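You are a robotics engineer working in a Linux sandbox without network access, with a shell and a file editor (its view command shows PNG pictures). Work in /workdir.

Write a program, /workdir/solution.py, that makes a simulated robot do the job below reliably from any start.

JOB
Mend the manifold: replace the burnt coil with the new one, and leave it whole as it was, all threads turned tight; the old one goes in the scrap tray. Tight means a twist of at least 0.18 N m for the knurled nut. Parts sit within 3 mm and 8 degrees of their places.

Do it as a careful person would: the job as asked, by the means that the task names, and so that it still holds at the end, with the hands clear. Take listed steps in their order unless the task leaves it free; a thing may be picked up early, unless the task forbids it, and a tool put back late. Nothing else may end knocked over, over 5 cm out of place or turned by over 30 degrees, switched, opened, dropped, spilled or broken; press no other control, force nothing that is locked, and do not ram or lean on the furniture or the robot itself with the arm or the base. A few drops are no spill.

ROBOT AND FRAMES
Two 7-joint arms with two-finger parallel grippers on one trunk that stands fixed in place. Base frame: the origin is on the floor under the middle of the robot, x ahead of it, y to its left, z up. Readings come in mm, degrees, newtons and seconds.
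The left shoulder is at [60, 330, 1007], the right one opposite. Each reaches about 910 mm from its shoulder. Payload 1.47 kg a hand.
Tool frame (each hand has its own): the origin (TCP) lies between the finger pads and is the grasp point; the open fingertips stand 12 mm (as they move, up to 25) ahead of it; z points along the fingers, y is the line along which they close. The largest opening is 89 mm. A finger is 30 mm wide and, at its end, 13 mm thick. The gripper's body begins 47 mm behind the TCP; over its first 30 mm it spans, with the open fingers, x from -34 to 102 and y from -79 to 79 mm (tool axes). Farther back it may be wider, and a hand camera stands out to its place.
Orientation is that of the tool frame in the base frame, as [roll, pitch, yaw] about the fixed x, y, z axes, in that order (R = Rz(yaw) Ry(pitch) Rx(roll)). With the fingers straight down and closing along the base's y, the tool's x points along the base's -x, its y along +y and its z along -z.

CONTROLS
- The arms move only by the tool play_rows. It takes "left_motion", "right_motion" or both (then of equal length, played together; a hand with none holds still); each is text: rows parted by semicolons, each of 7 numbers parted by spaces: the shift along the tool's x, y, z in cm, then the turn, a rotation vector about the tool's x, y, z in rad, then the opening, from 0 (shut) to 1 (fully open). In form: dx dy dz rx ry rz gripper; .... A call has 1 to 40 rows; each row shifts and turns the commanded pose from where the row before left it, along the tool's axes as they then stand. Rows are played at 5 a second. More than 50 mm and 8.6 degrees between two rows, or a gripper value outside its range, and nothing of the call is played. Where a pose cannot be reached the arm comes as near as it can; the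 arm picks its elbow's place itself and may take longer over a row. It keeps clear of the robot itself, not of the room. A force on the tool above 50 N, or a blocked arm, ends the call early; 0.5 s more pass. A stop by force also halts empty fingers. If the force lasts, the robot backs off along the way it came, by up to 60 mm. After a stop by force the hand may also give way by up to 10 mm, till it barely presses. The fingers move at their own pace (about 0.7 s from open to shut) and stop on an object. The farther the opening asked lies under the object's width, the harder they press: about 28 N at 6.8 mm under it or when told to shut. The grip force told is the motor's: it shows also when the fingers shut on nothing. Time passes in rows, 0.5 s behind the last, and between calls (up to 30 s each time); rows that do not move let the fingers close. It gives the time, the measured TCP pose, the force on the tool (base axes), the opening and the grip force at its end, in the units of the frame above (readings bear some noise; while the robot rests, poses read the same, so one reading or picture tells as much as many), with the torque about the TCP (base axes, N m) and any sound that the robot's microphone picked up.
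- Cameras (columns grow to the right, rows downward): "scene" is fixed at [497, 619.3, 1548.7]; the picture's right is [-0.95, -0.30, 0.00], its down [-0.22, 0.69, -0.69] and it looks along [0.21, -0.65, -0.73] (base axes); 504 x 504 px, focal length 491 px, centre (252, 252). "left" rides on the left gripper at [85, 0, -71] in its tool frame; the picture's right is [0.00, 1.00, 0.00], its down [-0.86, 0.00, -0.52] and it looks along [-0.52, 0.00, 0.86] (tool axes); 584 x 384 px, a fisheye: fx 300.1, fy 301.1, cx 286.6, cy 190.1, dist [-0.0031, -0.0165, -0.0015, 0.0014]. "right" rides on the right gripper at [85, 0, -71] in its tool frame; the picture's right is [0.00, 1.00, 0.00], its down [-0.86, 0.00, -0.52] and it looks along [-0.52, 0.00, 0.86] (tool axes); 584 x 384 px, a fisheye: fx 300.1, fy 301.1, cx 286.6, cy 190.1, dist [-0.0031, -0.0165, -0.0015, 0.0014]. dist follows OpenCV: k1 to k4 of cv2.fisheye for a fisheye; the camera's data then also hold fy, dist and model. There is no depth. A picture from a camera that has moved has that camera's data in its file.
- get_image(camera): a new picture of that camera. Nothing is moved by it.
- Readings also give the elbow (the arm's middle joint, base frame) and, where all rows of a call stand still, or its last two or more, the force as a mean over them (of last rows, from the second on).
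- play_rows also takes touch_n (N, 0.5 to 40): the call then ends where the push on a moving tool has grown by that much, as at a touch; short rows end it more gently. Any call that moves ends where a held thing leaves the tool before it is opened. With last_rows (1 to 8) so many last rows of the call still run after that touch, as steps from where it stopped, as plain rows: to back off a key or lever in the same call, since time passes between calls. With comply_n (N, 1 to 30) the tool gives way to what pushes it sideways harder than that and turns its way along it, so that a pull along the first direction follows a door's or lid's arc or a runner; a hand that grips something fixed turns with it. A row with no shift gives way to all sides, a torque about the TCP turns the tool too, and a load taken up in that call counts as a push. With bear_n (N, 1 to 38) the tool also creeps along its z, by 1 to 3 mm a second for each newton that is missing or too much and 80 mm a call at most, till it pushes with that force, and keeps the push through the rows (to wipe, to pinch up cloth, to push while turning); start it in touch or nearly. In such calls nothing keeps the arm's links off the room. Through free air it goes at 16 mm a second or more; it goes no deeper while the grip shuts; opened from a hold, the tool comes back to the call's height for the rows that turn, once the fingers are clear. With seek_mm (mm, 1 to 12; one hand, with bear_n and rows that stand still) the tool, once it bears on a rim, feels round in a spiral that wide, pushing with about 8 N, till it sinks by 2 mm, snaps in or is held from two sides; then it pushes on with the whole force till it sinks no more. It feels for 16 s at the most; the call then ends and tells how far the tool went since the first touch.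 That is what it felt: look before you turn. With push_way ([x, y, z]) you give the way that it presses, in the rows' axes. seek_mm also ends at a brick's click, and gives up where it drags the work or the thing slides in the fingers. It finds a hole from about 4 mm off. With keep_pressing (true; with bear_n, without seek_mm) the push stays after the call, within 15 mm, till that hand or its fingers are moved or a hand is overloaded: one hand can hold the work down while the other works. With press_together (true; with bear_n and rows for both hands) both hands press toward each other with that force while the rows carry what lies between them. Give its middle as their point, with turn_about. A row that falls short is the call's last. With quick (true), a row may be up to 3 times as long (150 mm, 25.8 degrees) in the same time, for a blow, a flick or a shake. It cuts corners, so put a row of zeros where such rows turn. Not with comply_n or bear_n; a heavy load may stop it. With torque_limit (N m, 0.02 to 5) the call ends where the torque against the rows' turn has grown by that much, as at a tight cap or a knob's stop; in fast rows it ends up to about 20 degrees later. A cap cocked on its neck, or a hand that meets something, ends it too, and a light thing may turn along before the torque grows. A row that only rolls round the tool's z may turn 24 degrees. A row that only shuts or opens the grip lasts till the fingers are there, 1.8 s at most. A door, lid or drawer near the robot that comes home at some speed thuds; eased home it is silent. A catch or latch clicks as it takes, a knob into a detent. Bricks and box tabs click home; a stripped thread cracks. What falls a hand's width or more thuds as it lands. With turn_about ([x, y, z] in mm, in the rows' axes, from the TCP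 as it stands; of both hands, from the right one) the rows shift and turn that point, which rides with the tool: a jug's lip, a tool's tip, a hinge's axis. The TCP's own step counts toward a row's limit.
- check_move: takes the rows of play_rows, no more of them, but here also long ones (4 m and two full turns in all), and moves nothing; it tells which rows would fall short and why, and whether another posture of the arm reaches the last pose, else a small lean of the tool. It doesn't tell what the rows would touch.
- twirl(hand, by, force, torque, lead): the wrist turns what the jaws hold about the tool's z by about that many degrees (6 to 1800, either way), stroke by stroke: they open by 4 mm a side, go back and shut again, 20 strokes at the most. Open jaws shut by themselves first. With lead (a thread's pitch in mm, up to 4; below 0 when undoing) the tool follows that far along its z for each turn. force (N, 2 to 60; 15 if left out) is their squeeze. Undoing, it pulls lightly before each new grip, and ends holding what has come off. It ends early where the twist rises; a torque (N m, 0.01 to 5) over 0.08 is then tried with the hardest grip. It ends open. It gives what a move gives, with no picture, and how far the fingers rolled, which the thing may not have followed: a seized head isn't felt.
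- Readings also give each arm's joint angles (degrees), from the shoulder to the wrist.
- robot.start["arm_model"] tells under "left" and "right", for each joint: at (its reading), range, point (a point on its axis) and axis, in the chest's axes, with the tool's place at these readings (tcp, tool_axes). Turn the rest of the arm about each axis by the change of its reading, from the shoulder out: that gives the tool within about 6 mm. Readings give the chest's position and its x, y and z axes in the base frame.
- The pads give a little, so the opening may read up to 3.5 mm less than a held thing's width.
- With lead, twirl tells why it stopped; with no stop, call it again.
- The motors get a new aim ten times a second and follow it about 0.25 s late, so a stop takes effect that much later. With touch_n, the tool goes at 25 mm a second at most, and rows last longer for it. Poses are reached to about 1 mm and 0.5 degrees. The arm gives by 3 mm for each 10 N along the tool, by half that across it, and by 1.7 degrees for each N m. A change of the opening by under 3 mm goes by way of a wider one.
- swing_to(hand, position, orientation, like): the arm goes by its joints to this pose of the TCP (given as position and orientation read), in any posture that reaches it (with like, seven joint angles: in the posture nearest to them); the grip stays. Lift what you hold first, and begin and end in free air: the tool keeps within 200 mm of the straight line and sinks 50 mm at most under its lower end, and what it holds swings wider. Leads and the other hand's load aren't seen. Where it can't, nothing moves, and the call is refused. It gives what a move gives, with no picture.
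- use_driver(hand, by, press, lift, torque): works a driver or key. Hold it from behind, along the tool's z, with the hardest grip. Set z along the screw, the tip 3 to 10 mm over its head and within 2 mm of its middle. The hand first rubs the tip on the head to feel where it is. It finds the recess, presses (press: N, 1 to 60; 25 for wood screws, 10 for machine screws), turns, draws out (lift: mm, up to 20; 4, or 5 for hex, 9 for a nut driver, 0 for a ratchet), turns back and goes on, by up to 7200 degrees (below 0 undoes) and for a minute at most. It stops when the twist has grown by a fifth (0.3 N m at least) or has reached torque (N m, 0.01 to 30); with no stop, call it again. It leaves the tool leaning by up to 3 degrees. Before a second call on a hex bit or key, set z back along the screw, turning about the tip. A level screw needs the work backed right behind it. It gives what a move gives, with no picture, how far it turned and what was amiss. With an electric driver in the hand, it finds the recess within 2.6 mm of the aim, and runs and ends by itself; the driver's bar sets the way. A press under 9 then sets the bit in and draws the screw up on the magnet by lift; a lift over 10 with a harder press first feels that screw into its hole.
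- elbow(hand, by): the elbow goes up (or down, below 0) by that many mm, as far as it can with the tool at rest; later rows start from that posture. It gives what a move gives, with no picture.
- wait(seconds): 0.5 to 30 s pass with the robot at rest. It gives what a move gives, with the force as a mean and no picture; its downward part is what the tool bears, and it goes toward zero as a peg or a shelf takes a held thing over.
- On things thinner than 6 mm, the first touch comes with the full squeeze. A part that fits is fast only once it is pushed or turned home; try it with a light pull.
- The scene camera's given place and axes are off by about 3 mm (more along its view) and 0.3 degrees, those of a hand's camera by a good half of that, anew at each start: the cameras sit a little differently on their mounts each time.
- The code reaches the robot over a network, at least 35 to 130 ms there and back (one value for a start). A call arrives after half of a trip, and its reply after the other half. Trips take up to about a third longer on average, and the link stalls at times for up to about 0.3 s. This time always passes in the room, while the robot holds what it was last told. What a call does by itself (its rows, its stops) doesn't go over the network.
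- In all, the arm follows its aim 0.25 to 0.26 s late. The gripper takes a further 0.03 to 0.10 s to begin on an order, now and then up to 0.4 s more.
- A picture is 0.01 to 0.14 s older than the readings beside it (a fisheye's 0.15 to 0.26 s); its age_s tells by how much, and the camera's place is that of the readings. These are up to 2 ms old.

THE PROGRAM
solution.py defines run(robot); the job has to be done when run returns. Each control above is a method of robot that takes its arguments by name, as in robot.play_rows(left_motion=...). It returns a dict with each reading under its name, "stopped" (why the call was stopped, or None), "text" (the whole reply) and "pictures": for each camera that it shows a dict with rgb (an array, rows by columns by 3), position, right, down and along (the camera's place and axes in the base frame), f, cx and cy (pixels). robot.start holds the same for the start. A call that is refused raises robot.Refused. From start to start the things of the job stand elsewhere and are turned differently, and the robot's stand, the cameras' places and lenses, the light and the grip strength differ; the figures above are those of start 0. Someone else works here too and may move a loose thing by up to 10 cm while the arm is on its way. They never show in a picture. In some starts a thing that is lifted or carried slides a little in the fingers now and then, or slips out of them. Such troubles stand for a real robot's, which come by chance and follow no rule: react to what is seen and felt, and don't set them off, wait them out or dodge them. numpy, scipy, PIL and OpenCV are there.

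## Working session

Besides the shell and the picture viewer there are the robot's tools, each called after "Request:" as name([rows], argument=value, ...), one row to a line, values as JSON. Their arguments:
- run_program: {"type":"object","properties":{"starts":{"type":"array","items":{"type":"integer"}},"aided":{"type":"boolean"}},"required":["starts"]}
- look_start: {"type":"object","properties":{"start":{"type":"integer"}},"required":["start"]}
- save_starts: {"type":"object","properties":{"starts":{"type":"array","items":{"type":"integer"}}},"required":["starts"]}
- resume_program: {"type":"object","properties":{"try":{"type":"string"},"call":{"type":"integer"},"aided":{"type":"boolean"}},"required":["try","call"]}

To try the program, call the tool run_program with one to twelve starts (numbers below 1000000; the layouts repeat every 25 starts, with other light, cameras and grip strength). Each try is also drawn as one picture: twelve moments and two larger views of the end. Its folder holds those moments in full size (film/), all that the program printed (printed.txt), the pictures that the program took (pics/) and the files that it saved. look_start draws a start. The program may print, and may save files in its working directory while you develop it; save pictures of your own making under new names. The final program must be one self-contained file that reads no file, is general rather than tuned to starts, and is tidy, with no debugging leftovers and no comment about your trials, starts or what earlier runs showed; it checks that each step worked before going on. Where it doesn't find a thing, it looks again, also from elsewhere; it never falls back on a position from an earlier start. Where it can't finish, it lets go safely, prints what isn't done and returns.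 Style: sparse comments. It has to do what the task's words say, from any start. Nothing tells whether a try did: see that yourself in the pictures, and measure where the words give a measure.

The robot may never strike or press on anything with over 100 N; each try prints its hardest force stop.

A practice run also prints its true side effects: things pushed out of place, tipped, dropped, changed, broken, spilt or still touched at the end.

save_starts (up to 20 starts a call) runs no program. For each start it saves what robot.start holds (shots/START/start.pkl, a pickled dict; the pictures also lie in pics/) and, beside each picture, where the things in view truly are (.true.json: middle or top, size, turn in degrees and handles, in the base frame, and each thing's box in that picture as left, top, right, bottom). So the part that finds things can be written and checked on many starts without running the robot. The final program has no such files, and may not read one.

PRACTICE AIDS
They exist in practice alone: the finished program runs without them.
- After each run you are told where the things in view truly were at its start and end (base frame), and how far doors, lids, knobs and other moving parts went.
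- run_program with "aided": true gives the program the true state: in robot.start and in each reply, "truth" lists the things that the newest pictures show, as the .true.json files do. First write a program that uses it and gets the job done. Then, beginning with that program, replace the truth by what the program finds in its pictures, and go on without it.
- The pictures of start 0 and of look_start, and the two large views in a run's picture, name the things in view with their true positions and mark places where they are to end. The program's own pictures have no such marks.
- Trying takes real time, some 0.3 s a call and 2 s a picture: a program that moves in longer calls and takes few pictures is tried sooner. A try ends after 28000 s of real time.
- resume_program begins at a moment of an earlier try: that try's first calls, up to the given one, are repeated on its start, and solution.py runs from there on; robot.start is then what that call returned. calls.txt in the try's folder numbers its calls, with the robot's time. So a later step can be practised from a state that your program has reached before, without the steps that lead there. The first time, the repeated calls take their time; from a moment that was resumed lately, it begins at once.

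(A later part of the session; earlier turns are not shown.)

View /workdir/dev/v.png

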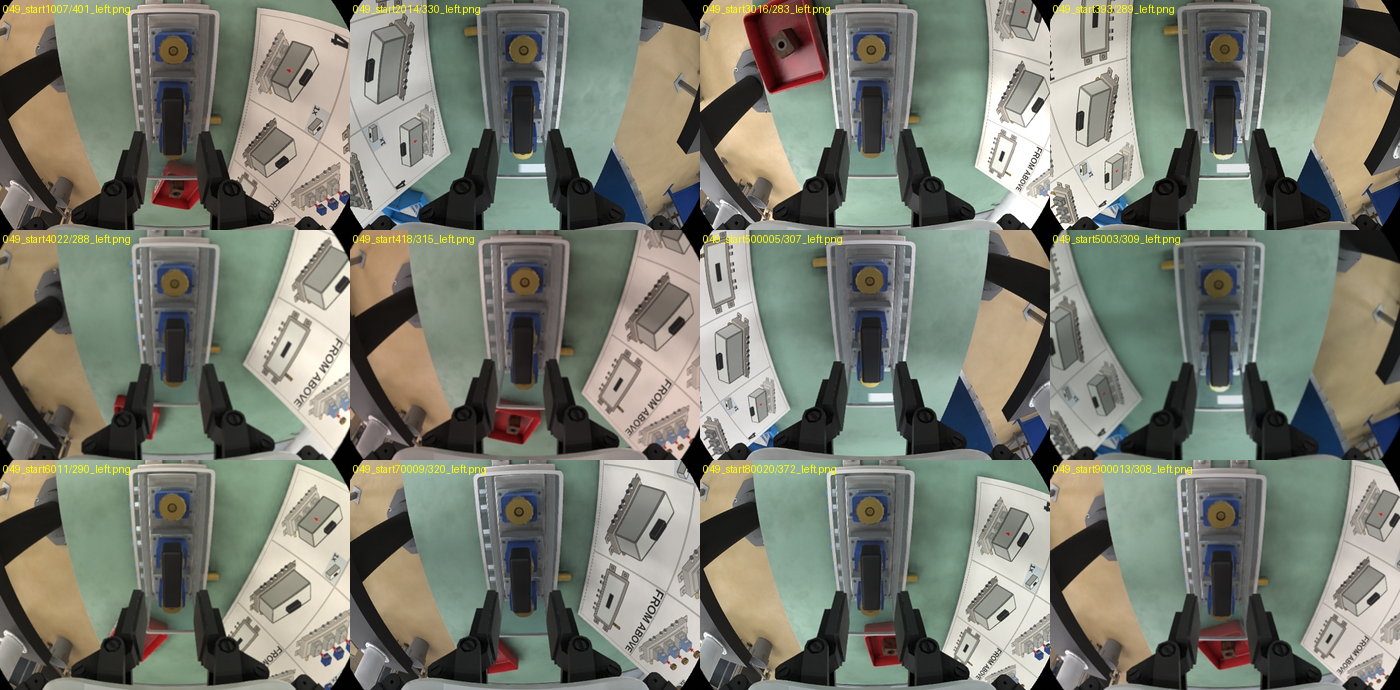

